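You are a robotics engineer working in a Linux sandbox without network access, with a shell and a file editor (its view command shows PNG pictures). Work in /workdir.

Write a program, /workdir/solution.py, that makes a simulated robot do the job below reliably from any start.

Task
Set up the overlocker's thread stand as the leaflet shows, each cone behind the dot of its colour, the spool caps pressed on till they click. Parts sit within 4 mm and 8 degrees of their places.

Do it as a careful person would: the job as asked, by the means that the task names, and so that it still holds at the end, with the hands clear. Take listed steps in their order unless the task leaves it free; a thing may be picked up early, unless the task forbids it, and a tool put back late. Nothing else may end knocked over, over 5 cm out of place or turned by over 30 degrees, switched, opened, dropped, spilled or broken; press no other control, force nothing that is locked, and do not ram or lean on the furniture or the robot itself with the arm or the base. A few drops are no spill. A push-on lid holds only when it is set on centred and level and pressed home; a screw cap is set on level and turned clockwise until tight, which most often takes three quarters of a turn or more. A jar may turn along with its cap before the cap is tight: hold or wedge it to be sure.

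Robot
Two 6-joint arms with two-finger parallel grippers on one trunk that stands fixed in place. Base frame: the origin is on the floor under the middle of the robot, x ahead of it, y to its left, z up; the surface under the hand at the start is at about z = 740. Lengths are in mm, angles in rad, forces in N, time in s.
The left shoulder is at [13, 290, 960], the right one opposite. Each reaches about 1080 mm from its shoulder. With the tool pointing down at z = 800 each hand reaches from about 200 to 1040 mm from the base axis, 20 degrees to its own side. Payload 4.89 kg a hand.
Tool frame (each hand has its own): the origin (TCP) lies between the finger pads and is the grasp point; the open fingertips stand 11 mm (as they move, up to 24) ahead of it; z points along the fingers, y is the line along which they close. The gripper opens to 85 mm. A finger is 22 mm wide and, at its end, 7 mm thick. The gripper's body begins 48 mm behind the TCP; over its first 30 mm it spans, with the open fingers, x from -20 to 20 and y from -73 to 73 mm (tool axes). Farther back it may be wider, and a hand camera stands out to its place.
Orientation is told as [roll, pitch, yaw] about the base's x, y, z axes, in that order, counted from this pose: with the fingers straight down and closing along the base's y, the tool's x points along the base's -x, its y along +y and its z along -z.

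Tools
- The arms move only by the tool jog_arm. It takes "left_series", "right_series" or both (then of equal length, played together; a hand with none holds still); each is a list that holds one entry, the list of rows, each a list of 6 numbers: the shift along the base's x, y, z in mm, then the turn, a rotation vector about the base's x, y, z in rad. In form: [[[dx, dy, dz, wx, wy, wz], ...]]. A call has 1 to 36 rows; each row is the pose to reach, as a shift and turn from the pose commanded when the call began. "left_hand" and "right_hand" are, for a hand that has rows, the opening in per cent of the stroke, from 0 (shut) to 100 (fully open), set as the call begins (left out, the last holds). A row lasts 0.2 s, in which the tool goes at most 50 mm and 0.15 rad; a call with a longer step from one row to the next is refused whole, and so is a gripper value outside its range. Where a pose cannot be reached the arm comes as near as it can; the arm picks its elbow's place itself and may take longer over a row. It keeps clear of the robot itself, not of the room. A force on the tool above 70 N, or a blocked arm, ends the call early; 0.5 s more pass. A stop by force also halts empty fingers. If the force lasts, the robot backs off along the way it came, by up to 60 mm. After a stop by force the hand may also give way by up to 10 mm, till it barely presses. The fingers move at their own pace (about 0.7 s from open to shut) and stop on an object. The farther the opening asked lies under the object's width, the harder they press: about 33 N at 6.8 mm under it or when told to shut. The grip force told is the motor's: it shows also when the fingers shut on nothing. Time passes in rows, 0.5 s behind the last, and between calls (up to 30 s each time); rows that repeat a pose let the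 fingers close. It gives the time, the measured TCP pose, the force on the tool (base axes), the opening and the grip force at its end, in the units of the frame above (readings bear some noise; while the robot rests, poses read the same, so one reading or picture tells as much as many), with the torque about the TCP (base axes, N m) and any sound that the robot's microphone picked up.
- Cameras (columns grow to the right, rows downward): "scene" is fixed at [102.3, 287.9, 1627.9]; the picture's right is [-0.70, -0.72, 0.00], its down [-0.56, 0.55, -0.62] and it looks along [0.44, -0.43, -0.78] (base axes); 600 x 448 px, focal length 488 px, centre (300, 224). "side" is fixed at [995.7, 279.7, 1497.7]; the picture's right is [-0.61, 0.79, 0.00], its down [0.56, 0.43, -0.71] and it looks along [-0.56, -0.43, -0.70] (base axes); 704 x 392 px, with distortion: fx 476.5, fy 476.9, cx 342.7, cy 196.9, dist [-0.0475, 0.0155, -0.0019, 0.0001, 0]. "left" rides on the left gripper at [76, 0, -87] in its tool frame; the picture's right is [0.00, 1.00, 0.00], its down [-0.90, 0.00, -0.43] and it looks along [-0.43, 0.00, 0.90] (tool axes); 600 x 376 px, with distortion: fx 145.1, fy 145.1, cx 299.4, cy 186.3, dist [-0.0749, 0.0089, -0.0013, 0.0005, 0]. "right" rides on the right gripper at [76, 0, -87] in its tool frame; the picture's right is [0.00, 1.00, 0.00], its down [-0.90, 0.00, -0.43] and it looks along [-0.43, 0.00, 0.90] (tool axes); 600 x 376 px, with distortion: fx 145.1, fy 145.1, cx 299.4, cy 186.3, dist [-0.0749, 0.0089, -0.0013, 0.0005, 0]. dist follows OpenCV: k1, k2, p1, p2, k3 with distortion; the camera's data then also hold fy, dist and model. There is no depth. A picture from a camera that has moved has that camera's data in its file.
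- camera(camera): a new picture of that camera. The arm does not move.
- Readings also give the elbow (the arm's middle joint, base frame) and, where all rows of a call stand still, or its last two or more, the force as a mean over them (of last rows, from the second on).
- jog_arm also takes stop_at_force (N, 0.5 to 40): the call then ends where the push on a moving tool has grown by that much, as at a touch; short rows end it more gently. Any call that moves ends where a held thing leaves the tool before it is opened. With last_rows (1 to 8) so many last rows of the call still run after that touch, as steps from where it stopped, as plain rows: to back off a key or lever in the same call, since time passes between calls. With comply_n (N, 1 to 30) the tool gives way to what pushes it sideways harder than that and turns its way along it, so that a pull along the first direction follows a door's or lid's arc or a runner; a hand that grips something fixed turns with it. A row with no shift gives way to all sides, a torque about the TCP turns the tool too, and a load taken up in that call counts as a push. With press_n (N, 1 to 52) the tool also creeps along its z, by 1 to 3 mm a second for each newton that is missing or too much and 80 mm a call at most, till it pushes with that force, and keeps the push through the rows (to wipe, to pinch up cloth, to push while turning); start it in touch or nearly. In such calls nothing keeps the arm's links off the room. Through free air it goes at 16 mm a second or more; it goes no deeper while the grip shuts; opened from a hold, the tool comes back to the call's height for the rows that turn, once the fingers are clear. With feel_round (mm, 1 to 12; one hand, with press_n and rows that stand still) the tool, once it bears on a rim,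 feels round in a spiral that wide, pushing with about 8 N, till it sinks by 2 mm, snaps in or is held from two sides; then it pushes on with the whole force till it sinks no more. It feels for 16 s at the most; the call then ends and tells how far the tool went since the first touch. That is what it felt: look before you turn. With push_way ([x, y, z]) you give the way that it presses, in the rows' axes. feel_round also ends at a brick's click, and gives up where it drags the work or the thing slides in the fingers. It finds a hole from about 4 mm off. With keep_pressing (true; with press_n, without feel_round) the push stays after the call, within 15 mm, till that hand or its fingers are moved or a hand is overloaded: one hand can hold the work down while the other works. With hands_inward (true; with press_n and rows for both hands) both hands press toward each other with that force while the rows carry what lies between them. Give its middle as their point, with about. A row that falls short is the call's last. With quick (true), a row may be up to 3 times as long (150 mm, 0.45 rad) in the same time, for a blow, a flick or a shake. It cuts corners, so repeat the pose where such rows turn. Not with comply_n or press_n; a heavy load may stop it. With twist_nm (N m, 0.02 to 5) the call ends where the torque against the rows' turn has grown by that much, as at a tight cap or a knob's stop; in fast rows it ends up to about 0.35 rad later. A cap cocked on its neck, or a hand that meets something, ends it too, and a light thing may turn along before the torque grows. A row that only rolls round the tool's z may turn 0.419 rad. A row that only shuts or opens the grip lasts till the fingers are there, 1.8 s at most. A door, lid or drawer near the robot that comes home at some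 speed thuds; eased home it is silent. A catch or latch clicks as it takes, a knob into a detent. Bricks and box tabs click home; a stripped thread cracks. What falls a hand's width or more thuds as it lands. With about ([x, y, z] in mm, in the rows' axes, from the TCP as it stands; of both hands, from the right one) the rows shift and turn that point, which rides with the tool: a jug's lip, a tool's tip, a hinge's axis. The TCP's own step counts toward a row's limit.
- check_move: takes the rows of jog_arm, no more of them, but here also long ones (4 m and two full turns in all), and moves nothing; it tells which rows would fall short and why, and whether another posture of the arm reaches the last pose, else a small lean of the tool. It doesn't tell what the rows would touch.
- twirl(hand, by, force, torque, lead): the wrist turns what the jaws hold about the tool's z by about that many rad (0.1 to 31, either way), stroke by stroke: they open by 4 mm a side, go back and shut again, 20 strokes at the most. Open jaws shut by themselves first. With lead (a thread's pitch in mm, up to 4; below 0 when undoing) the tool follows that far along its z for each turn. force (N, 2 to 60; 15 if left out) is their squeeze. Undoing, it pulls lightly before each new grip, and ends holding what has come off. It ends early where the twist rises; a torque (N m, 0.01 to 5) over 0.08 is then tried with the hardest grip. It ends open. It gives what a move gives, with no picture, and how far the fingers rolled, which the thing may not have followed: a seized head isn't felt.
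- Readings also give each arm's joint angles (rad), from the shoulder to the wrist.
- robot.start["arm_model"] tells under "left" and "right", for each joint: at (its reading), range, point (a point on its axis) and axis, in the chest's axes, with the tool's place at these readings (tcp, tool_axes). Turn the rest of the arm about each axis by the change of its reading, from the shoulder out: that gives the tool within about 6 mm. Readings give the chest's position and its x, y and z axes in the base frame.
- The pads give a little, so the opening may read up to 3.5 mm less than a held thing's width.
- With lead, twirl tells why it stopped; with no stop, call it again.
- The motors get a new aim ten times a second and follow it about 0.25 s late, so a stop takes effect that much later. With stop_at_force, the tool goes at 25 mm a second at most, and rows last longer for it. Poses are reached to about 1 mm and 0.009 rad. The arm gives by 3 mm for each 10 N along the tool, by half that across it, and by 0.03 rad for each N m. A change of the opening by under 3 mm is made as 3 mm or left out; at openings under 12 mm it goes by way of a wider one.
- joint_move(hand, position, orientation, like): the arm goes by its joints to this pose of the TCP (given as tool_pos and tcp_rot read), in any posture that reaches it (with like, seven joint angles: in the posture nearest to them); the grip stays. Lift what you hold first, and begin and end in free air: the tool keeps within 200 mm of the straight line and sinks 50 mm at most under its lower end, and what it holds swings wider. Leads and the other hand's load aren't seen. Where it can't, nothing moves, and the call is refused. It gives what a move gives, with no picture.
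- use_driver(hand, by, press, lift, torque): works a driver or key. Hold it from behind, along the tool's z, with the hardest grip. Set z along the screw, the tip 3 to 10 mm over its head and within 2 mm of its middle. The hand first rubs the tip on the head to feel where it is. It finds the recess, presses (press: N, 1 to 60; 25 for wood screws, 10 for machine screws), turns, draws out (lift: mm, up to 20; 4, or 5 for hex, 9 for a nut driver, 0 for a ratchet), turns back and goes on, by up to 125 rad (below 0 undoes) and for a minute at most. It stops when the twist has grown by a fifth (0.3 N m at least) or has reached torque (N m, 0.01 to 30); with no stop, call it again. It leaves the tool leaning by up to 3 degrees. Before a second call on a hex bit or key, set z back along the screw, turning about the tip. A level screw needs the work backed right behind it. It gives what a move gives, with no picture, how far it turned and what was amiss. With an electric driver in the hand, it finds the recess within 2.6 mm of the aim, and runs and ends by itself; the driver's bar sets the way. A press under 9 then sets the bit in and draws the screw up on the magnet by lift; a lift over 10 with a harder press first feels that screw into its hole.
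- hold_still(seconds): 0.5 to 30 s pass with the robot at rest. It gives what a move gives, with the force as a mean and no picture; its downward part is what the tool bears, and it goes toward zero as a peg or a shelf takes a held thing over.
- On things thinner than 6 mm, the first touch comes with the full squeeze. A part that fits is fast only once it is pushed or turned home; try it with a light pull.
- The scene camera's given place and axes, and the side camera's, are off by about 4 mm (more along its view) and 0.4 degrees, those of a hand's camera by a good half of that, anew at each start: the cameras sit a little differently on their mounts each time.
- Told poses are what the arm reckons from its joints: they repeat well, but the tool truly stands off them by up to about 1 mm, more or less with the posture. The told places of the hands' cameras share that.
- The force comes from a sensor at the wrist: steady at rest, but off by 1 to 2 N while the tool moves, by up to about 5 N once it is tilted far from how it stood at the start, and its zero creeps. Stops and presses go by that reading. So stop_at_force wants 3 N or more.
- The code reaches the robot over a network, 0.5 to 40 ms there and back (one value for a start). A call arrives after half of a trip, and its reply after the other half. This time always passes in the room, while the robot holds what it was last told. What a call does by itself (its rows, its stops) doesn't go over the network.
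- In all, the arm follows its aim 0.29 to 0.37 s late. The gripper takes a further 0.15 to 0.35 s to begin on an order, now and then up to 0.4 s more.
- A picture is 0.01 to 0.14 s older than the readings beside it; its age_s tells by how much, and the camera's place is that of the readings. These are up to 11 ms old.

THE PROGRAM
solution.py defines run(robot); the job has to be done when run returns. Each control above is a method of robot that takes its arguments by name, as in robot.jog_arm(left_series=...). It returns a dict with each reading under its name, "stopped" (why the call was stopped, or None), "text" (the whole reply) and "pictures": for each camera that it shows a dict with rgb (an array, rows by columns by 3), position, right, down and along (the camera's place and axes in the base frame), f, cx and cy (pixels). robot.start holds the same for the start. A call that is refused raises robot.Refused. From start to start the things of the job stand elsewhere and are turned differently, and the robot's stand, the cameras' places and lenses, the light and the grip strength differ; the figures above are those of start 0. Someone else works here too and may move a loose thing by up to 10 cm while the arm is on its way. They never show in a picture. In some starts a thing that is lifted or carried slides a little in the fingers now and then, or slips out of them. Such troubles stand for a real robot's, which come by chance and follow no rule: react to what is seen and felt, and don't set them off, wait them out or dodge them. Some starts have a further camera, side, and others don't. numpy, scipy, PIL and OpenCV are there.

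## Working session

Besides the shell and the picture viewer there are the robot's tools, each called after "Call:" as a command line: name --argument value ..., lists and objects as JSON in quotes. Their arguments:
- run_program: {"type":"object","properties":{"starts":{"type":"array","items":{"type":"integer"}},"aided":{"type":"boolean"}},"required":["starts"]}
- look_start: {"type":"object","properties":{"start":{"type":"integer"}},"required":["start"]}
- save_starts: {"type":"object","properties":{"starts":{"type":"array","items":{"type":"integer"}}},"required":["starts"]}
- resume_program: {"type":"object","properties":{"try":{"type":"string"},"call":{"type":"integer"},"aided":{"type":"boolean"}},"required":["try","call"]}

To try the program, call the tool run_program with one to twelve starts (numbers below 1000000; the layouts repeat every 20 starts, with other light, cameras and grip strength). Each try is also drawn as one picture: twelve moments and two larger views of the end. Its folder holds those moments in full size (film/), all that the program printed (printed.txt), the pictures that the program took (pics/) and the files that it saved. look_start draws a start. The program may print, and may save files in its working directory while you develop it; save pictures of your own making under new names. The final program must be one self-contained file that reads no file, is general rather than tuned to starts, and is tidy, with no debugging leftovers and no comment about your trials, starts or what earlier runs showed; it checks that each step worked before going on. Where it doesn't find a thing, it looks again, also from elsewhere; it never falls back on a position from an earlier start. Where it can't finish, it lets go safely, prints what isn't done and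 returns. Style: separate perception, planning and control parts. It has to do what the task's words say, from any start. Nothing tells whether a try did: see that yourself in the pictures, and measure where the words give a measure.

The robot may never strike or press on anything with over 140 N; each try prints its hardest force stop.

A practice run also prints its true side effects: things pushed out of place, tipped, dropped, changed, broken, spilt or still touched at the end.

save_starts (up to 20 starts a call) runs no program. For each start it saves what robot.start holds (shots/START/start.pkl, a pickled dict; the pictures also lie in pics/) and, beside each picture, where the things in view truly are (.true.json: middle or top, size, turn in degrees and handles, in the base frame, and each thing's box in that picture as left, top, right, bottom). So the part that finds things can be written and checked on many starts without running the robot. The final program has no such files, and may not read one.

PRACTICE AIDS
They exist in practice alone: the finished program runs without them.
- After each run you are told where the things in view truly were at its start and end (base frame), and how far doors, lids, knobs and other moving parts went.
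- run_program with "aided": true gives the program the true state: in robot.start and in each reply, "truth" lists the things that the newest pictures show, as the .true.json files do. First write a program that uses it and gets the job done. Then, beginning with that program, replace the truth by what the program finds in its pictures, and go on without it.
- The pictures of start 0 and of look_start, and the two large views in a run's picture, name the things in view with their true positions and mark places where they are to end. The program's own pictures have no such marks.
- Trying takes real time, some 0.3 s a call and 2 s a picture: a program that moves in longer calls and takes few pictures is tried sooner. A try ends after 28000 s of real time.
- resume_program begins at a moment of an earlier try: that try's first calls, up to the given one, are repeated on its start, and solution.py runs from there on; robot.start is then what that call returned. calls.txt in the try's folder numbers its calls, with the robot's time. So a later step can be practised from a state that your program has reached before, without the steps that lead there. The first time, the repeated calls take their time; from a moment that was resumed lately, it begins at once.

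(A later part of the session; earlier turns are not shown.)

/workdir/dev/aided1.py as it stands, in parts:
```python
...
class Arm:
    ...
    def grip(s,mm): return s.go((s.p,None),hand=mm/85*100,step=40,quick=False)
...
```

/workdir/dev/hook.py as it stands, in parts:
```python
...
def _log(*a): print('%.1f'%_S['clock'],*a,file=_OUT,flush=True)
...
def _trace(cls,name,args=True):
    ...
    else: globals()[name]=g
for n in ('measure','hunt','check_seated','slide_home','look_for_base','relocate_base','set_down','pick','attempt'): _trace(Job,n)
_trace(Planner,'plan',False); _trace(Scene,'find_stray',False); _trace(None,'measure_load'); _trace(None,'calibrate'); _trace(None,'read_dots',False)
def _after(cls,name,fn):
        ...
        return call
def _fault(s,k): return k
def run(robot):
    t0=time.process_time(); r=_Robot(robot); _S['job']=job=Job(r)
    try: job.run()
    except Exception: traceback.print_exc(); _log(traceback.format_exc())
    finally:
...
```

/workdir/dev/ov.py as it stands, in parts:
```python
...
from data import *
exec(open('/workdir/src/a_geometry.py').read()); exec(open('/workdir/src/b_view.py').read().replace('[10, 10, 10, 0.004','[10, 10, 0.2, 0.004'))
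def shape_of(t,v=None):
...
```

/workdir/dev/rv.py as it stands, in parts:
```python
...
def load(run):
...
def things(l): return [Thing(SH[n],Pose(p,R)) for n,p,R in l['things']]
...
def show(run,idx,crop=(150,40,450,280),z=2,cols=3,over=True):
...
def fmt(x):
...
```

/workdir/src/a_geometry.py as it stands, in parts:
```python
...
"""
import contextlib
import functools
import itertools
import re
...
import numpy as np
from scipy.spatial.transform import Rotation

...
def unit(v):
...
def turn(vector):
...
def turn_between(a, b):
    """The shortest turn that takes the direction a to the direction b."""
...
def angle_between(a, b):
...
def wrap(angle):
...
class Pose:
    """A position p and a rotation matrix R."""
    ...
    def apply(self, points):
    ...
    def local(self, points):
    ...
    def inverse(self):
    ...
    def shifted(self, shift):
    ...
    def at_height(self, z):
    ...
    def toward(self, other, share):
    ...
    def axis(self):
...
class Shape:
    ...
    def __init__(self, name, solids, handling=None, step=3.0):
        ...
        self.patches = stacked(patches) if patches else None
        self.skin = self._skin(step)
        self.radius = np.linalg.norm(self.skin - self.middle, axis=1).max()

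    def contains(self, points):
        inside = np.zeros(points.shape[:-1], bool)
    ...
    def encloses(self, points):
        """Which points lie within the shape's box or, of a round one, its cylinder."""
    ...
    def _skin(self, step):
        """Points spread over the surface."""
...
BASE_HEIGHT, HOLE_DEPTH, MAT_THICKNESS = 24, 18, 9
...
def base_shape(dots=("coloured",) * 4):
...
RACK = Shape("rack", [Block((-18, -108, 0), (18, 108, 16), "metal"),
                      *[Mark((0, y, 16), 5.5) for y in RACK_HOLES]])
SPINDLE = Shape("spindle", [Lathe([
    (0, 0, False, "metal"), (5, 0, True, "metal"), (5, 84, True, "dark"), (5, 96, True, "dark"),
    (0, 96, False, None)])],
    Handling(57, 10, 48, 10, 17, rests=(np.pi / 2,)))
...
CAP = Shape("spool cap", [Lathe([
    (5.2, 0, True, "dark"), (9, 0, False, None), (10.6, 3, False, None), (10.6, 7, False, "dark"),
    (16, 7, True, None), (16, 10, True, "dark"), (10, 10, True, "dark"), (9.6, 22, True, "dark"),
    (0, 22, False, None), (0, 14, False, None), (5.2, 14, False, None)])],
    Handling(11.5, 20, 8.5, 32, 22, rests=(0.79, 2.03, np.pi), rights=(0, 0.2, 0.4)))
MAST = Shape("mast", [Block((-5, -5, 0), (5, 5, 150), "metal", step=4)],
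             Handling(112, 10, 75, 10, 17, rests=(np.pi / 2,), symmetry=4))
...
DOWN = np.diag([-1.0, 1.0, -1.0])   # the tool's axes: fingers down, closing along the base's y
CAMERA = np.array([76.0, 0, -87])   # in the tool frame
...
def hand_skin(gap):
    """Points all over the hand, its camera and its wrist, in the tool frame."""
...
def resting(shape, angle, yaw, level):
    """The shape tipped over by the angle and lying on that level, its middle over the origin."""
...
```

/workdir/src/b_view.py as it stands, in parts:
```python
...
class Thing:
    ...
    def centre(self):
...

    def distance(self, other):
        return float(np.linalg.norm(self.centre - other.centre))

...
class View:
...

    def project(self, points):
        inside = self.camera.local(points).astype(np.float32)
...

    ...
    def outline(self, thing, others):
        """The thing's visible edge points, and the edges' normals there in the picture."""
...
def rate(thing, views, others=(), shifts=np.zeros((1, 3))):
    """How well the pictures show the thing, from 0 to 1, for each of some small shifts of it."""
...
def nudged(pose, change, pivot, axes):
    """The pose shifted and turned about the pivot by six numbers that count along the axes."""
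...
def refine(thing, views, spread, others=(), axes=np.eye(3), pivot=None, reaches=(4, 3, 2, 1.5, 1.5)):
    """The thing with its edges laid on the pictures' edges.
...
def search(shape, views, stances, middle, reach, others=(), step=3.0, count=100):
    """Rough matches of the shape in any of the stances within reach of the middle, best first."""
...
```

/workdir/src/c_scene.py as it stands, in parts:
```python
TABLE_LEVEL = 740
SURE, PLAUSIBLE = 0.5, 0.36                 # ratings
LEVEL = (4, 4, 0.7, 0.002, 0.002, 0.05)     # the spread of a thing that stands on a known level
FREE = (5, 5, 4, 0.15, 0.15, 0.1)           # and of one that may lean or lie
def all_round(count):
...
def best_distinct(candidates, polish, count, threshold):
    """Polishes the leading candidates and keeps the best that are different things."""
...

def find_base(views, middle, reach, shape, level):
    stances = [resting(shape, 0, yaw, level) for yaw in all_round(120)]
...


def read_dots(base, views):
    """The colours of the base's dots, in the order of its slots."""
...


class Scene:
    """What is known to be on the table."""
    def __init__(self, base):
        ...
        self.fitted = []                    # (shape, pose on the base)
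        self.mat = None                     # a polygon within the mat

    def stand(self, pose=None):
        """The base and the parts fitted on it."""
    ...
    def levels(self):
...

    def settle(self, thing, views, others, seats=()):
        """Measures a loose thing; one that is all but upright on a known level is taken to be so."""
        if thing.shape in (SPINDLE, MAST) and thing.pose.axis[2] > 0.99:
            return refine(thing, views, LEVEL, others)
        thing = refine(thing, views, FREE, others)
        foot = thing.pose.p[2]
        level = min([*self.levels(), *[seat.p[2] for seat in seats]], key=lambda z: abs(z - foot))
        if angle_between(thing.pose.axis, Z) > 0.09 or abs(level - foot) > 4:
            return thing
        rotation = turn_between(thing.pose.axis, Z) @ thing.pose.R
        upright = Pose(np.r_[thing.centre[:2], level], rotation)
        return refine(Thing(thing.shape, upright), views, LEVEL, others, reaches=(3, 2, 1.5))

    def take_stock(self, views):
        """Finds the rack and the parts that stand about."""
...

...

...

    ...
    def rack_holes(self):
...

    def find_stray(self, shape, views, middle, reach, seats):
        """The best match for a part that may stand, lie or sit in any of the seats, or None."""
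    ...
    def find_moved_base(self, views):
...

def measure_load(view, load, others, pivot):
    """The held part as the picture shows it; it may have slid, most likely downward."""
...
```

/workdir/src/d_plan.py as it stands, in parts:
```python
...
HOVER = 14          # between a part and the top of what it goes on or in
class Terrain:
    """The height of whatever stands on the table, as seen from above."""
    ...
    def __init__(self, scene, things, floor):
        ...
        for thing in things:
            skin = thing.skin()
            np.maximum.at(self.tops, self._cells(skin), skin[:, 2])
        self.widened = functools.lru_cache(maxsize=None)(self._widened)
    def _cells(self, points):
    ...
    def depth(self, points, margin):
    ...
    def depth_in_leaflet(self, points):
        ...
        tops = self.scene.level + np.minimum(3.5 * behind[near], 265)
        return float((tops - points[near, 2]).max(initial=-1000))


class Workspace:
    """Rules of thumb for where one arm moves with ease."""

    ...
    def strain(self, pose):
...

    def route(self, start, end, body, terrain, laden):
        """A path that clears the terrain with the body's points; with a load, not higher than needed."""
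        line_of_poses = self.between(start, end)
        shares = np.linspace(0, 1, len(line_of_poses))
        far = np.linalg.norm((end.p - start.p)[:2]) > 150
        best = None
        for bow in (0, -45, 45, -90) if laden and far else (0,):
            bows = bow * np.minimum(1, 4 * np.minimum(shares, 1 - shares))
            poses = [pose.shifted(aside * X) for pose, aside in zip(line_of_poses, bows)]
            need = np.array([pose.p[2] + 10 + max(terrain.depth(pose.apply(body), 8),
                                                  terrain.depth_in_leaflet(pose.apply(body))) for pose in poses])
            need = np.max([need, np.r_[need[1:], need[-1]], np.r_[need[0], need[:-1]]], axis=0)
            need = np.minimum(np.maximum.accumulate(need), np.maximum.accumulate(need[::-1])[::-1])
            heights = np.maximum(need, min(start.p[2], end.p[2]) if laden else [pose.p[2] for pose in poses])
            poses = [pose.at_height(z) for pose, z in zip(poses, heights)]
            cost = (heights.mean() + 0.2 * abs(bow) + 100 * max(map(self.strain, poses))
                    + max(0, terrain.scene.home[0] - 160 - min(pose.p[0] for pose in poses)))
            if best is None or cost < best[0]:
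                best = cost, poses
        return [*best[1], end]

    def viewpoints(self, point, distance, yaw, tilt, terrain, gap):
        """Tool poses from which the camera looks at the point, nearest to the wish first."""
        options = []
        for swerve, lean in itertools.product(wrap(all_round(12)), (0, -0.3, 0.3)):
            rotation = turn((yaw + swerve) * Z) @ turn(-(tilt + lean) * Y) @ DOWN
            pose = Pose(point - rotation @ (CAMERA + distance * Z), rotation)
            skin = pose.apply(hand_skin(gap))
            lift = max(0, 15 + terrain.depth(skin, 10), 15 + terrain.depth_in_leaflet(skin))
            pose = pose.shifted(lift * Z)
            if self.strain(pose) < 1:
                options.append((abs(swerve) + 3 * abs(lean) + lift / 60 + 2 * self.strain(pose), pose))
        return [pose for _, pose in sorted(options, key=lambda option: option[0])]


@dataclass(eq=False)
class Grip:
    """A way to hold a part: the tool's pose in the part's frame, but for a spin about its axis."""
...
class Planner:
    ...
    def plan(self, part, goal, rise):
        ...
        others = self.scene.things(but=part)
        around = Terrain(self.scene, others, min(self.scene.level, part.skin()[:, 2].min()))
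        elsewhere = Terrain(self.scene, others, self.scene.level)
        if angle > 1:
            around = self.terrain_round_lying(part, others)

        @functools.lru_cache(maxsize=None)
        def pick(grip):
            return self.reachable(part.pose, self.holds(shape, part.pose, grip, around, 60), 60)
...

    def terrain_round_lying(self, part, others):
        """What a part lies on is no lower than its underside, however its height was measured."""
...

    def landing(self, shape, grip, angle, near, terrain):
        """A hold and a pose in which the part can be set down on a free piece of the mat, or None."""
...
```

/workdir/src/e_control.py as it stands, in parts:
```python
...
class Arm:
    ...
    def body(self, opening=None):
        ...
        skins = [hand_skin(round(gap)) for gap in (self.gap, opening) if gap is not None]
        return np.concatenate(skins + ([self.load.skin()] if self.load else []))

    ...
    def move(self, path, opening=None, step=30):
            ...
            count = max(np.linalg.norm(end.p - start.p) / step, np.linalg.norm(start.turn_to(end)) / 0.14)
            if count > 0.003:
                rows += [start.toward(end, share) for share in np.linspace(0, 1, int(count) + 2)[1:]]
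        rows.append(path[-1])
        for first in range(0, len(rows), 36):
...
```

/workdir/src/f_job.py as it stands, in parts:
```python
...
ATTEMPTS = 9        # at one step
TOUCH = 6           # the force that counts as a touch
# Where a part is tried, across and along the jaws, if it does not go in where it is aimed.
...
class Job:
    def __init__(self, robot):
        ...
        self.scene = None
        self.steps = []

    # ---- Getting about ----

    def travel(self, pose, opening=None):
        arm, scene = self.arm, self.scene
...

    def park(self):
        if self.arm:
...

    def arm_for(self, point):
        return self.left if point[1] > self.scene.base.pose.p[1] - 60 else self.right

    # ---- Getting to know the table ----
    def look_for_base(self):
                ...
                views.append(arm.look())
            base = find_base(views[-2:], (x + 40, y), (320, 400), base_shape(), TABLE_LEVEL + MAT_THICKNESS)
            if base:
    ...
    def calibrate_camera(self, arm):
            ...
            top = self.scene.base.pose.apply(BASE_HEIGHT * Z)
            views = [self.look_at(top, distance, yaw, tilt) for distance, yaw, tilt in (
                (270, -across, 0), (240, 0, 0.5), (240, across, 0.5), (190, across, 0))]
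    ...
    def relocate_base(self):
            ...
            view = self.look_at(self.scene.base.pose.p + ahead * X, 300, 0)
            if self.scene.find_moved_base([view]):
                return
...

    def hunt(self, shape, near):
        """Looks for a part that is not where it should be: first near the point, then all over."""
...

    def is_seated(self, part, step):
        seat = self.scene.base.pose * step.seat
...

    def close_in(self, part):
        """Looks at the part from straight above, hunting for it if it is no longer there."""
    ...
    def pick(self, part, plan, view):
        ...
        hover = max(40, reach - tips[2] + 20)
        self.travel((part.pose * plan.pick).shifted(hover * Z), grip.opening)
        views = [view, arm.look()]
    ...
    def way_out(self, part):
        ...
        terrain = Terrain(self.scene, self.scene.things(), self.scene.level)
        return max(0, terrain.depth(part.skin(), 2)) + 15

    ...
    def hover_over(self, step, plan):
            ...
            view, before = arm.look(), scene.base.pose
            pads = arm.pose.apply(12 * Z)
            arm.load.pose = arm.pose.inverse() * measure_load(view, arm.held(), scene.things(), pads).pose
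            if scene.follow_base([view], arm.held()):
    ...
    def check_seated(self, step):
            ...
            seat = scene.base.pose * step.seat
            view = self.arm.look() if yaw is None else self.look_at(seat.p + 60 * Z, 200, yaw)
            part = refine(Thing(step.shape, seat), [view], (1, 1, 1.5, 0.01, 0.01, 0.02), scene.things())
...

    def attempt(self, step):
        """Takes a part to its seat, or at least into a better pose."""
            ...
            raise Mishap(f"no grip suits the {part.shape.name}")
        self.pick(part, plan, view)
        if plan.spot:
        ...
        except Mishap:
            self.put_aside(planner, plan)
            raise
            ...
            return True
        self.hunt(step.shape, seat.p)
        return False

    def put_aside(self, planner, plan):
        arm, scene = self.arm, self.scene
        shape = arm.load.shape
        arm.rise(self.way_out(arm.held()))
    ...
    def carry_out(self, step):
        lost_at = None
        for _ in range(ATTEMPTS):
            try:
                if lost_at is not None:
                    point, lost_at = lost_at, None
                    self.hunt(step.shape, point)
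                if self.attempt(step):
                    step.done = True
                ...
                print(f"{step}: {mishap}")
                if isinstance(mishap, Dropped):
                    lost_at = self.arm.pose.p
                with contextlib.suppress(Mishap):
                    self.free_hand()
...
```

```bash
cd /workdir
cat > dev/ed.py <<'EOF'
def sub(f,a,b,n=1):
    f='/workdir/src/'+f if '/' not in f else f
    s=open(f).read(); assert s.count(a)>=1,(f,a); assert n==0 or s.count(a)==n,(f,a,s.count(a)); open(f,'w').write(s.replace(a,b))
def between(f,a,b,new):
    """replace from the start of a up to (not including) b"""
    f='/workdir/src/'+f if '/' not in f else f
    s=open(f).read(); assert s.count(a)==1,(f,a,s.count(a)); i=s.index(a); j=s.index(b,i+1) if b else len(s); open(f,'w').write(s[:i]+new+s[j:])
EOF
python - <<'EOF'
exec(open('dev/ed.py').read())
# ---- geometry
sub('a_geometry.py','''(10.6, 7, False, "dark"),
    (16, 7, True, None), (16, 10, True, "dark"), (10, 10, True, "dark"), (9.6, 22, True, "dark"),
    (0, 22, False, None),''','''(10.6, 8, False, "dark"),
    (15.6, 8, True, None), (15.6, 9.6, True, "dark"), (9.7, 9.6, True, "dark"), (9.2, 21.4, True, "dark"),
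    (0, 21.4, False, None),''')
sub('a_geometry.py','''        self.skin = self._skin(step)
''','''        self.skin = self._skin(step)
        self.bulk = np.concatenate([self.skin * [share, share, 1] for share in
                                    ((1, 0.65, 0.3) if self.round and self.high[0] > 10 else (1,))])
''')
sub('a_geometry.py','import contextlib\n','import contextlib\nimport copy\n')
sub('a_geometry.py','from scipy.spatial','from scipy.ndimage import maximum_filter1d\nfrom scipy.spatial')
# ---- view
sub('b_view.py','''    def distance(self, other):''','''    def bulk(self):
        """Points on the thing and in its hollow."""
        return self.pose.apply(self.shape.bulk)

    def distance(self, other):''')
sub('b_view.py','''    def project(self, points):''','''    def without(self, things):
        """The same view with the edges of those things rubbed out."""
        kept = np.ones(self.level.shape, np.float32)
        for thing in things:
            points, normals = self.outline(thing, [other for other in things if other is not thing])
            pixels, along = self.project(points), 3 * normals[:, ::-1] * [-1, 1]
            cv2.polylines(kept, np.stack([pixels - along, pixels + along], 1).round().astype(np.int32), False, 0, 2)
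        view = copy.copy(self)
        view.direction = self.direction * kept[..., None]
        view.maps = {**self.maps, "edge": self.maps["edge"] * kept}
        return view

    def project(self, points):''')
# ---- scene
between('c_scene.py','def find_base(','def read_dots','''def find_base(views, middle, reach):
    shape = base_shape()
    stances = [resting(shape, 0, yaw, TABLE_LEVEL + MAT_THICKNESS) for yaw in all_round(120)]
    candidates = search(shape, views, stances, middle, reach, step=4)
    found = best_distinct(candidates, lambda base: refine(base, views, (5, 5, 5, 0.002, 0.002, 0.05)), 1, SURE)
    return found[0] if found else None


def find_pushed(thing, views, riders):
    """The pose of a base or rack that was pushed along with the things on it, or None."""
    def polish(candidate):
        motion = candidate.pose * thing.pose.inverse()
        return refine(candidate, views, LEVEL, [Thing(rider.shape, motion * rider.pose) for rider in riders])

    stances = [resting(thing.shape, 0, thing.pose.yaw + swing, thing.pose.p[2])
               for swing in np.arange(-0.8, 0.8, 0.05)]
    found = best_distinct(search(thing.shape, views, stances, thing.pose.p[:2], 160, step=4), polish, 1, SURE)
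    return found[0].pose if found else None


''')
sub('c_scene.py','''        self.mat = None  ''','''        self.phantoms = []                  # matches that turned out to be nothing
        self.mat = None  ''')
between('c_scene.py','    def settle(','    def take_stock','''    def settle(self, thing, views, others, seats=()):
        """Measures a loose thing; it is taken to stand on a known level unless it clearly does not."""
        if thing.shape in (SPINDLE, MAST) and thing.pose.axis[2] > 0.99:
            return refine(thing, views, LEVEL, others)
        free = refine(thing, views, FREE, others)
        foot = free.centre[2] - free.shape.middle[2]
        level = min([*self.levels(), *[seat.p[2] for seat in seats]], key=lambda z: abs(z - foot))
        if angle_between(free.pose.axis, Z) > 0.35:
            return free
        upright = Pose(np.r_[free.centre[:2], level], turn_between(free.pose.axis, Z) @ free.pose.R)
        standing = refine(Thing(thing.shape, upright), views, LEVEL, others, reaches=(3, 2, 1.5))
        return standing if standing.score > free.score - 0.04 else free

''')
between('c_scene.py','    def find_stray(','def measure_load','''    def find_strays(self, shape, views, middle, reach, seats):
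        """The best matches for a part that may stand, lie, lean or sit in any of the seats."""
        others = self.things()
        views = [view.without(others) for view in views]
        postures = [(0, yaw) for yaw in all_round(1 if shape.round else 120)]
        for angle in shape.handling.rests:
            postures += [(angle, yaw) for yaw in all_round(1 if angle == np.pi else int(24 + shape.radius))]
        stances = [resting(shape, angle, yaw, level) for angle, yaw in postures for level in self.levels()]
        if shape in (SPINDLE, MAST):
            stances += [resting(shape, np.pi / 2 + slope, yaw, self.level)
                        for slope in (-0.6, -0.3, 0.3, 0.6) for yaw in all_round(72)]
            seats = [*seats, *self.rack_holes()]
        seated = [refine(Thing(shape, seat), views, (1, 1, 1, 0.01, 0.01, 0.02), others) for seat in seats]
        found = [thing for thing in search(shape, views, stances, middle, reach, others, count=200)
                 if thing.centre[0] < self.leaflet_x + 40]
        found = sorted(found + seated, key=lambda thing: -thing.score)
        found = best_distinct(found, lambda thing: self.settle(thing, views, others, seats), 4, 0.3)
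        for thing in found:
            thing.score -= 0.15 * (sum(map(thing.overlaps, self.phantoms)) + self.floats(thing))
        return sorted((thing for thing in found if not any(map(thing.overlaps, self.loose))),
                      key=lambda thing: -thing.score)

    def floats(self, thing):
        """Whether nothing bears the thing, or its upper end."""
        skin = thing.skin()[::3]
        if any(thing.distance(other) < thing.shape.radius + other.shape.radius
               and any(other.shape.encloses(other.pose.local(skin - drop * Z)).any() for drop in (0, 4))
               for other in self.things()):
            return False
        angle = angle_between(thing.pose.axis, Z)
        rests = (0, *thing.shape.handling.rests)
        return skin[:, 2].min() > self.level + 4 or min(abs(angle - rest) for rest in rests) > 0.25

    def follow_base(self, views, load=None):
        """Measures the base anew; tells whether it was found about where it was."""
        others = [*self.things()[1:], *filter(None, [load])]
        base = refine(self.base, views, (2, 2, 0.3, 0.001, 0.001, 0.01), others)
        if base.score < SURE or base.distance(self.base) > 4:
            return False
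        self.base = base
        return True

    def find_pushed_base(self, views):
        pose = find_pushed(self.base, views, self.stand()[1:])
        self.base.pose = pose or self.base.pose
        return pose is not None

    def find_pushed_rack(self, views):
        rods = [thing for thing in self.loose
                if any(np.linalg.norm(thing.pose.p - hole.p) < 6 for hole in self.rack_holes())]
        pose = self.rack and find_pushed(self.rack, views, rods)
        if pose:
            motion = pose * self.rack.pose.inverse()
            for thing in (self.rack, *rods):
                thing.pose = motion * thing.pose


''')
between('c_scene.py','def measure_load',None,'''def measure_load(view, load, others):
    """The held part as the picture shows it; it may have slid down or swung between the pads."""
    pads, closing = view.tool.apply(12 * Z), view.tool.R[:, 1]
    across = unit(np.cross(closing, Z))
    axes = np.c_[across, closing, np.cross(across, closing)]
    slides = np.arange(-3, 22.0)
    options = []
    for swing in (0, *np.arange(0.12, 0.8, 0.12), *-np.arange(0.12, 0.8, 0.12)):
        swung = nudged(load.pose, np.array([0, 0, 0, 0, swing, 0]), pads, axes)
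        scores = rate(Thing(load.shape, swung), [view], others, -slides[:, None] * Z) - 0.004 * np.abs(slides)
        options.append((scores.max() - 0.06 * (swing != 0) - 0.1 * abs(swing), swing,
                        swung.shifted(-slides[scores.argmax()] * Z)))
    _, swing, pose = max(options, key=lambda option: option[0])
    play = 0.05 if swing or angle_between(view.tool.axis, -Z) > 0.5 else 0.01
    fitted = refine(Thing(load.shape, pose), [view], (0.5, 0.15, 2, 0.002, play, 0.002), others, axes, pads,
                    (3, 2, 1.5))
    return fitted if fitted.score > 0.3 else load
''')
# ---- plan
sub('d_plan.py','''            skin = thing.skin()
            np.maximum.at(self.tops, self._cells(skin), skin[:, 2])''','''            points = thing.bulk()
            np.maximum.at(self.tops, self._cells(points), points[:, 2])''')
between('d_plan.py','    def route(','@dataclass(eq=False)\nclass Grip','''    def route(self, start, end, body, terrain, laden):
        """A path that clears the terrain with the body's points; with a load, no higher than needed."""
        straight = self.between(start, end, 8, 0.045)
        gone = np.array([np.linalg.norm((pose.p - start.p)[:2]) for pose in straight])
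        best = None
        for bow in (0, -45, 45, -90) if laden and gone[-1] > 150 else (0,):
            bows = bow * np.minimum(1, np.minimum(gone, gone[-1] - gone) / 90)
            poses = [pose.shifted(aside * X) for pose, aside in zip(straight, bows)]
            need = [pose.p[2] + 10 + terrain.clearing(pose.apply(body), 9) for pose in poses]
            need = maximum_filter1d(need, 9)    # the arm cuts corners
            need = np.minimum(np.maximum.accumulate(need), np.maximum.accumulate(need[::-1])[::-1])
            heights = np.maximum(need, min(start.p[2], end.p[2]) if laden else [pose.p[2] for pose in poses])
            poses = [pose.at_height(z) for pose, z in zip(poses, heights)]
            cost = (heights.mean() + 0.2 * abs(bow) + 100 * max(map(self.strain, poses[::3]))
                    + max(0, terrain.scene.home[0] - 160 - min(pose.p[0] for pose in poses)))
            if best is None or cost < best[0]:
                best = cost, poses
        poses = best[1]
        return [poses[0], *poses[:-1:3], poses[-1], poses[-1], end]

    def viewpoints(self, point, offset, yaw, tilt, terrain, gap):
        """Tool poses that have the point at that offset from the camera, nearest to the wish first."""
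        options = []
        for swerve, lean in itertools.product(wrap(all_round(12)), (0, -0.3, 0.3)):
            rotation = turn((yaw + swerve) * Z) @ turn(-(tilt + lean) * Y) @ DOWN
            pose = Pose(point - rotation @ (CAMERA + offset), rotation)
            lift = max(0, 12 + terrain.clearing(pose.apply(hand_skin(gap)), 10))
            pose = pose.shifted(lift * Z)
            if self.strain(pose) < 1:
                options.append((abs(swerve) + 3 * abs(lean) + lift / 60 + 2 * self.strain(pose), pose))
        return [pose for _, pose in sorted(options, key=lambda option: option[0])]


''')
sub('d_plan.py','''        return float((tops - points[near, 2]).max(initial=-1000))
''','''        return float((tops - points[near, 2]).max(initial=-1000))

    def clearing(self, points, margin):
        return max(self.depth(points, margin), self.depth_in_leaflet(points))
''')
sub('d_plan.py','''        around = Terrain(self.scene, others, min(self.scene.level, part.skin()[:, 2].min()))
        elsewhere = Terrain(self.scene, others, self.scene.level)
        if angle > 1:
            around = self.terrain_round_lying(part, others)
''','''        around, elsewhere = self.terrain_round(part, others), Terrain(self.scene, others, self.scene.level)
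''')
between('d_plan.py','    def terrain_round_lying','    def landing','''    def terrain_round(self, part, others):
        """What a part rests on is no higher than its underside, however that was measured."""
        underside = part.skin()[:, 2].min()
        terrain = Terrain(self.scene, others, min(self.scene.level, underside))
        terrain.tops[np.abs(terrain.tops - underside) < 3] = underside
        return terrain

''')
# ---- control
sub('e_control.py','[self.load.skin()] if self.load','[self.load.bulk()] if self.load')
sub('e_control.py','''            if count > 0.003:
                rows += [start.toward(end, share) for share in np.linspace(0, 1, int(count) + 2)[1:]]
''','''            rows += [start.toward(end, share) for share in np.linspace(0, 1, int(count) + 2)[1:]]
''')
# ---- job
between('f_job.py','    def travel(','    def park','''    def travel(self, pose, opening=None, floor=OVER_ALL):
        """Goes to the pose; the empty hand passes over the floor's height, a load only over what is there."""
        arm, scene = self.arm, self.scene
        terrain = Terrain(scene, scene.things(), scene.level + (OVER_FLAT if arm.load else floor))
        arm.move(arm.workspace.route(arm.pose, pose, arm.body(opening), terrain, bool(arm.load)), opening)

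    def look_at(self, point, distance, yaw=None, tilt=0, opening=None, aside=0, floor=OVER_ALL):
        arm, scene = self.arm, self.scene
        yaw = -arm.side * np.pi / 2 if yaw is None else yaw
        hanging = max(0, arm.load.skin()[:, 2].max() - 20) if arm.load else 0
        terrain = Terrain(scene, scene.things(), scene.level + floor + hanging)
        poses = arm.workspace.viewpoints(np.array(point), distance * Z - aside * X, yaw, tilt, terrain,
                                         round(opening or arm.gap))
        pose = next((pose for pose in poses[:8] if arm.reaches(pose)), None)
        if pose is None:
            raise Mishap("no viewpoint is in reach")
        self.travel(pose, opening)
        return arm.look()

''')
sub('f_job.py','''TOUCH = 6  ''','''OVER_FLAT, OVER_CONES, OVER_ALL = 26, 66, 155   # heights above the mat
TOUCH = 6  ''')
sub('f_job.py','''        self.steps = []

''','''        self.steps = []
        self.lost_at = None  # where a part went missing that has not been found again

''')
sub('f_job.py',', (320, 400), base_shape(), TABLE_LEVEL + MAT_THICKNESS)',', (320, 400))')
sub('f_job.py','self.look_at(top, distance, yaw, tilt) for','self.look_at(top, distance, yaw, tilt, floor=OVER_CONES) for')
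sub('f_job.py','self.scene.find_moved_base([view])','self.scene.find_pushed_base([view])')
between('f_job.py','    def hunt(','    def is_seated','''    def sweeps(self, near):
        """Pictures of the table round that point, then of both its sides, each with the area they show."""
        x, y, z = self.scene.home
        near = np.array([np.clip(near[0], x - 200, x + 110), near[1], z])
        first = self.arm_for(near)
        self.use(first)
        yield [self.look_at(near + shift, 250, 0, opening=85) for shift in (
            (20, 70 * first.side, 0), (40, -70 * first.side, 0), (-80, 0, 0))], near[:2], (170, 220)
        for arm in (first, self.other(first)):
            yield self.survey(arm), (x - 20, y + 310 * arm.side), (300, 370)

    def hunt(self, shape, near):
        """Yields matches for a part that has gone missing near the point, the likeliest first."""
        scene, doubtful = self.scene, []
        for views, middle, reach in self.sweeps(near):
            if not scene.follow_base(views):
                scene.find_pushed_base(views)
            if shape in (SPINDLE, MAST):
                scene.find_pushed_rack(views)
            found = scene.find_strays(shape, views, middle, reach, self.open_seats(shape))
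            yield from (part for part in found[:2] if part.score > PLAUSIBLE)
            doubtful += [part for part in found if part.score <= PLAUSIBLE]
        yield from sorted(doubtful, key=lambda part: -part.score)[:3]

    # ---- Picking ----

    def locate(self, step):
        """A part for the step and a close view of it; a missing part is sought first."""
        scene = self.scene
        parts = [thing for thing in scene.loose if thing.shape is step.shape]
        if parts and self.lost_at is None:
            part = max(parts, key=lambda part: part.distance(scene.base) + 1000 * (part.pose.axis[2] < 0.8))
            view = self.close_in(part, self.arm_for(part.centre))
            if view:
                return part, view
            scene.loose.remove(part)
            self.lost_at = part.centre
        near = scene.base.pose.p if self.lost_at is None else self.lost_at
        self.lost_at = None
        for part in self.hunt(step.shape, near):
            scene.loose.append(part)
            view = self.close_in(part, self.arm_for(part.centre))
            if view and part.score > 0.45:
                return part, view
            scene.loose.remove(part)
            scene.phantoms.append(part)
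        raise Mishap(f"no {step.shape.name} was found")

''')
between('f_job.py','    def close_in(','    def pick','''    def close_in(self, part, arm):
        """A view of the part from close above, or None if it is not there."""
        self.use(arm)
        rules, tall = part.shape.handling, part.shape.height * abs(part.pose.axis[2])
        view = self.look_at(part.centre, 150 + tall / 2, opening=rules.width + rules.spare,
                            aside=40 * (part.shape is MAST), floor=OVER_CONES)
        return view if self.measure(part, [view], 4) else None

''')
sub('f_job.py','''    def arm_for(self, point):
        return self.left if point[1] > self.scene.base.pose.p[1] - 60 else self.right
''','''    def other(self, arm):
        return self.left if arm is self.right else self.right

    def arm_for(self, point):
        aside = point[1] - self.scene.base.pose.p[1]
        if self.arm and abs(aside) < 60:
            return self.arm
        return self.left if aside > -60 else self.right
''')
sub('f_job.py','shifted(hover * Z), grip.opening)','shifted(hover * Z), grip.opening, floor=0)')
sub('f_job.py','terrain.depth(part.skin(), 2)) + 15','terrain.depth(part.bulk(), 2)) + 15')
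sub('f_job.py','''            pads = arm.pose.apply(12 * Z)
''','')
sub('f_job.py','scene.things(), pads).pose','scene.things()).pose')
sub('f_job.py','self.look_at(seat.p + 60 * Z, 200, yaw)','self.look_at(seat.p + 60 * Z, 200, yaw, floor=OVER_CONES)')
between('f_job.py','    def attempt(','        self.pick(part, plan, view)','''    def plan_for(self, step, part):
        planner = Planner(self.scene, self.arm.workspace, self.arm.reaches)
        part.pose = facing_down(part, self.scene.base.pose)
        return planner.plan(part, self.scene.base.pose * step.seat, step.entry + HOVER + 15)

    def attempt(self, step):
        """Takes a part to its seat, or at least into a better pose."""
        scene = self.scene
        part, view = self.locate(step)
        if self.is_seated(part, step) and step.shape is not CAP:
            scene.loose.remove(part)
            return True
        plan = self.plan_for(step, part)
        if plan is None:
            view = self.close_in(part, self.other(self.arm))
            plan = view and self.plan_for(step, part)
        if plan is None:
            scene.loose.remove(part)
            scene.phantoms.append(part)
            self.lost_at = part.centre
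            raise Mishap(f"no grip suits the {part.shape.name}")
        arm = self.arm
''')
sub('f_job.py','self.put_aside(planner, plan)','self.put_aside(plan)')
sub('f_job.py','''        self.hunt(step.shape, seat.p)
        return False

    def put_aside(self, planner, plan):
        arm, scene = self.arm, self.scene
''','''        self.lost_at = seat.p
        raise Mishap(f"the {step.shape.name} does not show in its seat")

    def put_aside(self, plan):
        arm, scene = self.arm, self.scene
        planner = Planner(scene, arm.workspace, arm.reaches)
''')
sub('f_job.py','''        lost_at = None
        for _ in range(ATTEMPTS):
            try:
                if lost_at is not None:
                    point, lost_at = lost_at, None
                    self.hunt(step.shape, point)
''','''        self.lost_at = None
        for _ in range(ATTEMPTS):
            try:
''')
sub('f_job.py','''                if isinstance(mishap, Dropped):
                    lost_at = self.arm.pose.p
''','''                if isinstance(mishap, Dropped) or (self.arm and self.arm.load):
                    self.lost_at = self.arm.pose.p
''')
sub('/workdir/dev/hook.py',"('measure','hunt',","('measure','locate',")
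sub('/workdir/dev/hook.py',"_trace(Scene,'find_stray',False)","_trace(Scene,'find_strays',False); _trace(None,'find_pushed',False)")
sub('/workdir/dev/hook.py',"def _fault(s,k): return k","def _fault(s,k): return k\n_print=print\ndef print(*a,**k):\n    if 'file' in k: return _print(*a,**k)\n    _print('%.0f'%_S['clock'],*a); _log('PRINT',*a)")
EOF
./build.sh dev; cat > /tmp/t.py <<'EOF'
exec(open('/workdir/dev/rv.py').read())
L=load('011_start0')
for i in (70,83,91,62,40):
    T=things(L[i]); t0=time.time(); print(i,fmt(T[-1]),'->',fmt(measure_load(view(L[i]),T[-1],T[:-1])),time.time()-t0)
T=things(L[109]); sc=Scene(T[0]); sc.rack=[t for t in T if t.shape is RACK][0]; sc.loose=[t for t in T[1:] if t.shape is not RACK]
V=[view(L[i]) for i in (109,110,111)]
t0=time.time(); sc.find_pushed_rack(V); print(fmt(sc.rack),time.time()-t0)
t0=time.time(); print(sc.find_pushed_base(V),fmt(sc.base),time.time()-t0)
print([fmt(t) for t in sc.find_strays(MAST,V,(596,45),(170,220),[])],time.time()-t0)
EOF
python /tmp/t.py
```

```text
1773 solution.py
70 red cone@[ 537.2 -171.9  906.6] ax[  0   0 100] s0.00 -> red cone@[ 537.2 -167.5  905.9] ax[  0 -38  92] s0.35 0.1456303596496582
83 yellow cone@[537.1 -44.5 906.5] ax[  0   0 100] s0.00 -> yellow cone@[537.  -43.  906.4] ax[  0 -11  99] s0.51 0.1564159393310547
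91 spool cap@[549.6 -42.6 884.7] ax[  0   0 100] s0.00 -> spool cap@[549.6 -42.6 886.1] ax[  0   0 100] s0.53 0.13384056091308594
62 spool cap@[ 611.1 -359.9  755.4] ax[-1 17 99] s0.00 -> spool cap@[ 611.1 -359.9  755.4] ax[-1 17 99] s0.00 0.07351231575012207
40 spool cap@[ 611.1 -359.9  755.4] ax[-1 17 99] s0.00 -> spool cap@[ 611.1 -359.9  757.3] ax[-2 17 99] s0.58 0.08629965782165527
rack@[595.3 135.3 758.1] ax[  0   0 100] s0.00 0.9063630104064941
False base@[ 552.8 -140.   761.3] ax[  0   0 100] s0.00 1.508624792098999
['mast@[595.5  44.8 824. ] ax[  0   0 100] s0.47'] 5.690698862075806
```

```bash
cd /workdir; cat > /tmp/t.py <<'EOF'
exec(open('/workdir/dev/rv.py').read())
L=load('011_start0')
T=things(L[109]); sc=Scene(T[0]); 
V=[view(L[i]) for i in (109,110,111)]
th=T[0]; riders=T[1:17]; print([t.shape.name for t in riders])
stances = [resting(th.shape, 0, th.pose.yaw + swing, th.pose.p[2]) for swing in np.arange(-0.8, 0.8, 0.05)]
for c in search(th.shape, V, stances, th.pose.p[:2], 160, step=4)[:4]: print(fmt(c),c.pose.yaw)
print(rate(th,V,riders),rate(th,V))
sc.fitted=[(t.shape,th.pose.inverse()*t.pose) for t in riders]
sc.base.pose=sc.base.pose.shifted([40,-50,0])
for W in (V,V[:1],V[1:2]):
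    print(sc.find_pushed_base(W),fmt(sc.base))
EOF
python /tmp/t.py
```

```text
['spindle', 'spindle', 'spindle', 'spindle', 'cone holder', 'cone holder', 'cone holder', 'cone holder', 'blue cone', 'red cone', 'green cone', 'yellow cone', 'spool cap', 'spool cap', 'spool cap', 'spool cap']
base@[ 552.8 -140.   761.3] ax[  0   0 100] s0.43 -0.06645593245737381
base@[ 548.8 -201.4  761.3] ax[  0   0 100] s0.25 -0.06645593245737381
base@[ 554.2 -137.4  761.3] ax[  0   0 100] s0.23 -0.016455932457373784
base@[556.8 -76.  761.3] ax[  0   0 100] s0.22 -0.06645593245737381
[0.8] [0.4]
True base@[ 552.8 -138.8  760.9] ax[  0   0 100] s0.00
True base@[ 552.8 -138.8  760.6] ax[  0   0 100] s0.00
True base@[ 552.7 -138.7  760.9] ax[  0   0 100] s0.00
```

Call:
run_program --starts '[0,1,2,5]' --aided true

```text
start 0: the program ran to its end; ended at 1076 s after 710 calls; force stops 0; side effects: none; picture: runs/012_start0/film.png
truly, at the start (base frame, mm): thread stand base middle [545.0, -140.0, 761.0], turned -90.0 degrees; spindle middle [595.0, 225.0, 797.0], turned -90.0 degrees; cone holder middle [338.0, -417.0, 762.0], turned -74.0 degrees; overlocker cone middle [395.0, 70.0, 782.0], turned -90.0 degrees; spindle middle [595.0, 180.0, 797.0], turned -90.0 degrees; cone holder middle [450.0, -508.0, 762.0], turned 163.0 degrees; overlocker cone middle [485.0, 150.0, 782.0], turned -90.0 degrees; spindle middle [595.0, 135.0, 797.0], turned -90.0 degrees; cone holder middle [636.0, -490.0, 762.0], turned 180.0 degrees; overlocker cone middle [495.0, 60.0, 782.0], turned -90.0 degrees; spindle middle [595.0, 90.0, 797.0], turned -90.0 degrees; cone holder middle [442.0, -374.0, 762.0], turned -170.0 degrees; overlocker cone middle [395.0, 160.0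, 782.0], turned -90.0 degrees; square mast middle [595.0, 45.0, 824.0], turned -90.0 degrees; thread guide middle [401.0, -140.0, 759.0], turned -90.0 degrees; spool cap middle [550.0, -340.0, 760.0], turned -90.0 degrees
truly, at the end (base frame, mm): thread stand base middle [545.0, -140.0, 761.0], turned -90.0 degrees; spindle middle [537.0, -236.0, 803.0], turned -91.0 degrees; cone holder middle [537.0, -172.0, 786.0], turned -54.0 degrees; overlocker cone middle [538.0, -43.0, 810.0], turned -91.0 degrees; spindle middle [537.0, -172.0, 803.0], turned -90.0 degrees; cone holder middle [538.0, -44.0, 786.0], turned 174.0 degrees; overlocker cone middle [537.0, -107.0, 810.0], turned -90.0 degrees; spindle middle [537.0, -108.0, 803.0], turned -90.0 degrees; cone holder middle [538.0, -108.0, 786.0], turned -113.0 degrees; overlocker cone middle [537.0, -173.0, 810.0], turned -89.0 degrees; spindle middle [537.0, -44.0, 803.0], turned -73.0 degrees; cone holder middle [538.0, -236.0, 786.0], turned -170.0 degrees; overlocker cone middle [537.0, -236.0, 810.0], turned -89.0 degrees; square mast middle [581.0, -140.0, 830.0], turned -90.0 degrees; thread guide middle [562.0, -140.0, 899.0], turned -90.0 degrees; spool cap middle [550.0, -340.0, 760.0], turned -90.0 degrees
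545 spool cap at +32 mm along the base: the spool cap slipped out of the right hand
626 spool cap at +32 mm along the base: the spool cap has moved
639 spool cap at +32 mm along the base: the spool cap has moved
656 spool cap at +32 mm along the base: the fingers met something over the spool cap
670 spool cap at +32 mm along the base: the spool cap has moved
686 spool cap at +32 mm along the base: the spool cap has moved
703 spool cap at +32 mm along the base: the spool cap has moved
716 spool cap at +32 mm along the base: the spool cap has moved
730 spool cap at +32 mm along the base: the spool cap has moved
744 spool cap at -32 mm along the base: the spool cap has moved
758 spool cap at -32 mm along the base: the spool cap has moved
771 spool cap at -32 mm along the base: the spool cap has moved
784 spool cap at -32 mm along the base: the spool cap has moved
798 spool cap at -32 mm along the base: the spool cap has moved
815 spool cap at -32 mm along the base: the spool cap has moved
828 spool cap at -32 mm along the base: the spool cap has moved
841 spool cap at -32 mm along the base: the spool cap has moved
858 spool cap at -32 mm along the base: the fingers met something over the spool cap
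871 spool cap at -96 mm along the base: the spool cap has moved
892 spool cap at -96 mm along the base: the fingers met something over the spool cap
906 spool cap at -96 mm along the base: the spool cap has moved
919 spool cap at -96 mm along the base: the spool cap has moved
938 spool cap at -96 mm along the base: the spool cap has moved
952 spool cap at -96 mm along the base: the spool cap has moved
966 spool cap at -96 mm along the base: the spool cap has moved
980 spool cap at -96 mm along the base: the spool cap has moved
993 spool cap at -96 mm along the base: the spool cap has moved
1076 Not done: spool cap at +32 mm along the base
1076 Not done: spool cap at -32 mm along the base
1076 Not done: spool cap at -96 mm along the base
1076 done 15/18 clock 1076 cpu 82 calls 710 pics 166 taps {'spindle': 2, 'mast': 3}

start 1: the program ran to its end; ended at 693 s after 436 calls; force stops 0; side effects: none; picture: runs/012_start1/film.png
truly, at the start (base frame, mm): thread stand base middle [445.0, -90.0, 761.0], turned -90.0 degrees; spindle middle [495.0, 275.0, 797.0], turned -90.0 degrees; cone holder middle [284.0, -304.0, 762.0], turned 149.0 degrees; overlocker cone middle [295.0, 120.0, 782.0], turned -90.0 degrees; spindle middle [495.0, 230.0, 797.0], turned -90.0 degrees; cone holder middle [236.0, -397.0, 762.0], turned 150.0 degrees; overlocker cone middle [385.0, 200.0, 782.0], turned -90.0 degrees; spindle middle [495.0, 185.0, 797.0], turned -90.0 degrees; cone holder middle [396.0, -389.0, 762.0], turned -1.0 degrees; overlocker cone middle [395.0, 110.0, 782.0], turned -90.0 degrees; spindle middle [495.0, 140.0, 797.0], turned -90.0 degrees; cone holder middle [526.0, -466.0, 762.0], turned 31.0 degrees; overlocker cone middle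 [295.0, 210.0, 782.0], turned -90.0 degrees; square mast middle [495.0, 95.0, 824.0], turned -90.0 degrees; thread guide middle [301.0, -90.0, 759.0], turned -90.0 degrees; spool cap middle [450.0, -290.0, 760.0], turned -90.0 degrees
truly, at the end (base frame, mm): thread stand base middle [445.0, -90.0, 761.0], turned -90.0 degrees; spindle middle [437.0, -186.0, 803.0], turned -90.0 degrees; cone holder middle [437.0, -186.0, 786.0], turned -166.0 degrees; overlocker cone middle [438.0, 7.0, 810.0], turned -90.0 degrees; spindle middle [437.0, -122.0, 803.0], turned -90.0 degrees; overlocker cone middle [438.0, -57.0, 810.0], turned -89.0 degrees; spindle middle [437.0, -58.0, 803.0], turned -90.0 degrees; cone holder middle [438.0, -122.0, 786.0], turned 29.0 degrees; overlocker cone middle [438.0, -122.0, 810.0], turned -90.0 degrees; spindle middle [437.0, 6.0, 803.0], turned -90.0 degrees; cone holder middle [438.0, 6.0, 786.0], turned 30.0 degrees; overlocker cone middle [437.0, -187.0, 810.0], turned -89.0 degrees; square mast middle [481.0, -90.0, 830.0], turned -90.0 degrees; thread guide middle [462.0, -90.0, 899.0], turned -90.0 degrees; spool cap middle [437.0, -186.0, 848.0], turned -75.0 degrees; spool cap middle [437.0, -58.0, 848.0], turned -75.0 degrees
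693 done 18/18 clock 693 cpu 64 calls 436 pics 110 taps {'spindle': 4, 'mast': 3}

start 2: the program ran to its end; ended at 1064 s after 865 calls; force stops 0; side effects: none; picture: runs/012_start2/film.png
truly, at the start (base frame, mm): thread stand base middle [434.0, -166.0, 761.0], turned -76.0 degrees; spindle middle [495.0, 225.0, 797.0], turned -90.0 degrees; cone holder middle [378.0, -396.0, 762.0], turned -72.0 degrees; overlocker cone middle [295.0, 70.0, 782.0], turned -90.0 degrees; spindle middle [495.0, 180.0, 797.0], turned -90.0 degrees; cone holder middle [260.0, -448.0, 762.0], turned -46.0 degrees; overlocker cone middle [376.0, 159.0, 782.0], turned -172.0 degrees; spindle middle [495.0, 135.0, 797.0], turned -90.0 degrees; cone holder middle [340.0, -497.0, 762.0], turned 18.0 degrees; overlocker cone middle [395.0, 60.0, 782.0], turned -90.0 degrees; spindle middle [495.0, 90.0, 797.0], turned -90.0 degrees; cone holder middle [502.0, -518.0, 762.0], turned -97.0 degrees; overlocker cone middle [295.0, 160.0, 782.0], turned -90.0 degrees; square mast middle [495.0, 45.0, 824.0], turned -90.0 degrees; thread guide middle [301.0, -140.0, 759.0], turned -90.0 degrees; spool cap middle [440.0, -353.0, 760.0], turned 87.0 degrees
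truly, at the end (base frame, mm): thread stand base middle [434.0, -166.0, 761.0], turned -76.0 degrees; spindle middle [448.0, -261.0, 803.0], turned -90.0 degrees; cone holder middle [378.0, -396.0, 762.0], turned -72.0 degrees; overlocker cone middle [295.0, 70.0, 782.0], turned -90.0 degrees; spindle middle [434.0, -198.0, 803.0], turned -88.0 degrees; cone holder middle [260.0, -448.0, 762.0], turned -46.0 degrees; overlocker cone middle [376.0, 159.0, 782.0], turned -172.0 degrees; spindle middle [420.0, -139.0, 803.0], turned -88.0 degrees; cone holder middle [340.0, -497.0, 762.0], turned 18.0 degrees; overlocker cone middle [395.0, 60.0, 782.0], turned -90.0 degrees; spindle middle [411.0, -102.0, 807.0], turned -93.0 degrees; cone holder middle [422.0, -144.0, 854.0], turned -100.0 degrees; overlocker cone middle [295.0, 160.0, 782.0], turned -90.0 degrees; square mast middle [469.0, -158.0, 830.0], turned -76.0 degrees; thread guide middle [450.0, -162.0, 899.0], turned -77.0 degrees; spool cap middle [440.0, -353.0, 760.0], turned 87.0 degrees
32 mm along the base: the cone holder does not go into its seat
931 cone holder at +32 mm along the base: no viewpoint is in reach
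934 cone holder at +32 mm along the base: no viewpoint is in reach
937 cone holder at +32 mm along the base: no viewpoint is in reach
939 cone holder at +32 mm along the base: no viewpoint is in reach
941 cone holder at +32 mm along the base: no viewpoint is in reach
944 cone holder at +32 mm along the base: no viewpoint is in reach
946 cone holder at +32 mm along the base: no viewpoint is in reach
948 cone holder at -32 mm along the base: no viewpoint is in reach
950 cone holder at -32 mm along the base: no viewpoint is in reach
952 cone holder at -32 mm along the base: no viewpoint is in reach
955 cone holder at -32 mm along the base: no viewpoint is in reach
957 cone holder at -32 mm along the base: no viewpoint is in reach
959 cone holder at -32 mm along the base: no viewpoint is in reach
961 cone holder at -32 mm along the base: no viewpoint is in reach
963 cone holder at -32 mm along the base: no viewpoint is in reach
966 cone holder at -32 mm along the base: no viewpoint is in reach
968 cone holder at -96 mm along the base: no viewpoint is in reach
970 cone holder at -96 mm along the base: no viewpoint is in reach
972 cone holder at -96 mm along the base: no viewpoint is in reach
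974 cone holder at -96 mm along the base: no viewpoint is in reach
977 cone holder at -96 mm along the base: no viewpoint is in reach
979 cone holder at -96 mm along the base: no viewpoint is in reach
981 cone holder at -96 mm along the base: no viewpoint is in reach
983 cone holder at -96 mm along the base: no viewpoint is in reach
986 cone holder at -96 mm along the base: no viewpoint is in reach
1064 Not done: spindle at +96 mm along the base
1064 Not done: cone holder at +96 mm along the base
1064 Not done: cone holder at +32 mm along the base
1064 Not done: cone holder at -32 mm along the base
1064 Not done: cone holder at -96 mm along the base
1064 Not done: blue cone at -96 mm along the base
1064 Not done: red cone at -32 mm along the base
1064 Not done: green cone at +32 mm along the base
1064 Not done: yellow cone at +96 mm along the base
1064 Not done: spool cap at +96 mm along the base
1064 Not done: spool cap at +32 mm along the base
1064 Not done: spool cap at -32 mm along the base
1064 Not done: spool cap at -96 mm along the base
1064 done 5/18 clock 1064 cpu 196 calls 865 pics 145 taps {'spindle': 3, 'cone holder': 25, 'mast': 3}

start 5: the program ran to its end; ended at 2709 s after 1500 calls; force stops 0; side effects: none; picture: runs/012_start5/film.png
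truly, at the start (base frame, mm): thread stand base middle [545.0, -40.0, 761.0], turned -90.0 degrees; spindle middle [595.0, 325.0, 797.0], turned -90.0 degrees; cone holder middle [327.0, -301.0, 760.0], turned 73.0 degrees; overlocker cone middle [395.0, 170.0, 782.0], turned -90.0 degrees; spindle middle [595.0, 280.0, 797.0], turned -90.0 degrees; cone holder middle [606.0, -390.0, 762.0], turned 78.0 degrees; overlocker cone middle [482.0, 236.0, 782.0], turned 127.0 degrees; spindle middle [595.0, 235.0, 797.0], turned -90.0 degrees; cone holder middle [369.0, -386.0, 762.0], turned -26.0 degrees; overlocker cone middle [506.0, 145.0, 782.0], turned 43.0 degrees; spindle middle [595.0, 190.0, 797.0], turned -90.0 degrees; cone holder middle [497.0, -361.0, 762.0], turned 121.0 degrees; overlocker cone middle [395.0, 260.0, 782.0], turned -90.0 degrees; square mast middle [595.0, 145.0, 824.0], turned -90.0 degrees; thread guide middle [401.0, -40.0, 759.0], turned -90.0 degrees; spool cap middle [550.0, -240.0, 760.0], turned -90.0 degrees
truly, at the end (base frame, mm): thread stand base middle [545.0, -40.0, 761.0], turned -90.0 degrees; spindle middle [538.0, -136.0, 803.0], turned -90.0 degrees; cone holder middle [672.0, -98.0, 761.0], turned 173.0 degrees; overlocker cone middle [538.0, 57.0, 810.0], turned -90.0 degrees; spindle middle [528.0, -34.0, 778.0], turned -88.0 degrees; cone holder middle [538.0, -7.0, 786.0], turned 109.0 degrees; overlocker cone middle [539.0, -6.0, 810.0], turned 128.0 degrees; spindle middle [538.0, -7.0, 803.0], turned -90.0 degrees; cone holder middle [538.0, 56.0, 786.0], turned 6.0 degrees; overlocker cone middle [679.0, -55.0, 760.0], turned -10.0 degrees; spindle middle [538.0, 56.0, 803.0], turned -91.0 degrees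; cone holder middle [538.0, -136.0, 786.0], turned 149.0 degrees; overlocker cone middle [539.0, -136.0, 810.0], turned -89.0 degrees; square mast middle [581.0, -39.0, 830.0], turned -90.0 degrees; thread guide middle [562.0, -40.0, 899.0], turned -90.0 degrees; spool cap middle [541.0, -77.0, 784.0], turned -83.0 degrees
927 spool cap at -32 mm along the base: the right arm fell short
986 spool cap at -32 mm along the base: no spool cap was found
1368 spool cap at -32 mm along the base: the spool cap does not go into its seat
1779 spool cap at -32 mm along the base: the spool cap does not go into its seat
1842 spool cap at -32 mm along the base: no spool cap was found
1901 spool cap at -32 mm along the base: no spool cap was found
1962 spool cap at -32 mm along the base: no spool cap was found
2025 spool cap at -32 mm along the base: no spool cap was found
2091 spool cap at -32 mm along the base: no spool cap was found
2144 spool cap at -96 mm along the base: no spool cap was found
2203 spool cap at -96 mm along the base: no spool cap was found
2263 spool cap at -96 mm along the base: no spool cap was found
2324 spool cap at -96 mm along the base: no spool cap was found
2385 spool cap at -96 mm along the base: no spool cap was found
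2446 spool cap at -96 mm along the base: no spool cap was found
2504 spool cap at -96 mm along the base: no spool cap was found
2567 spool cap at -96 mm along the base: no spool cap was found
2628 spool cap at -96 mm along the base: no spool cap was found
2709 Not done: spool cap at -32 mm along the base
2709 Not done: spool cap at -96 mm along the base
2709 done 16/18 clock 2709 cpu 204 calls 1500 pics 293 taps {'spindle': 6, 'cone holder': 16, 'red cone': 21, 'spool cap': 51, 'mast': 3}
```

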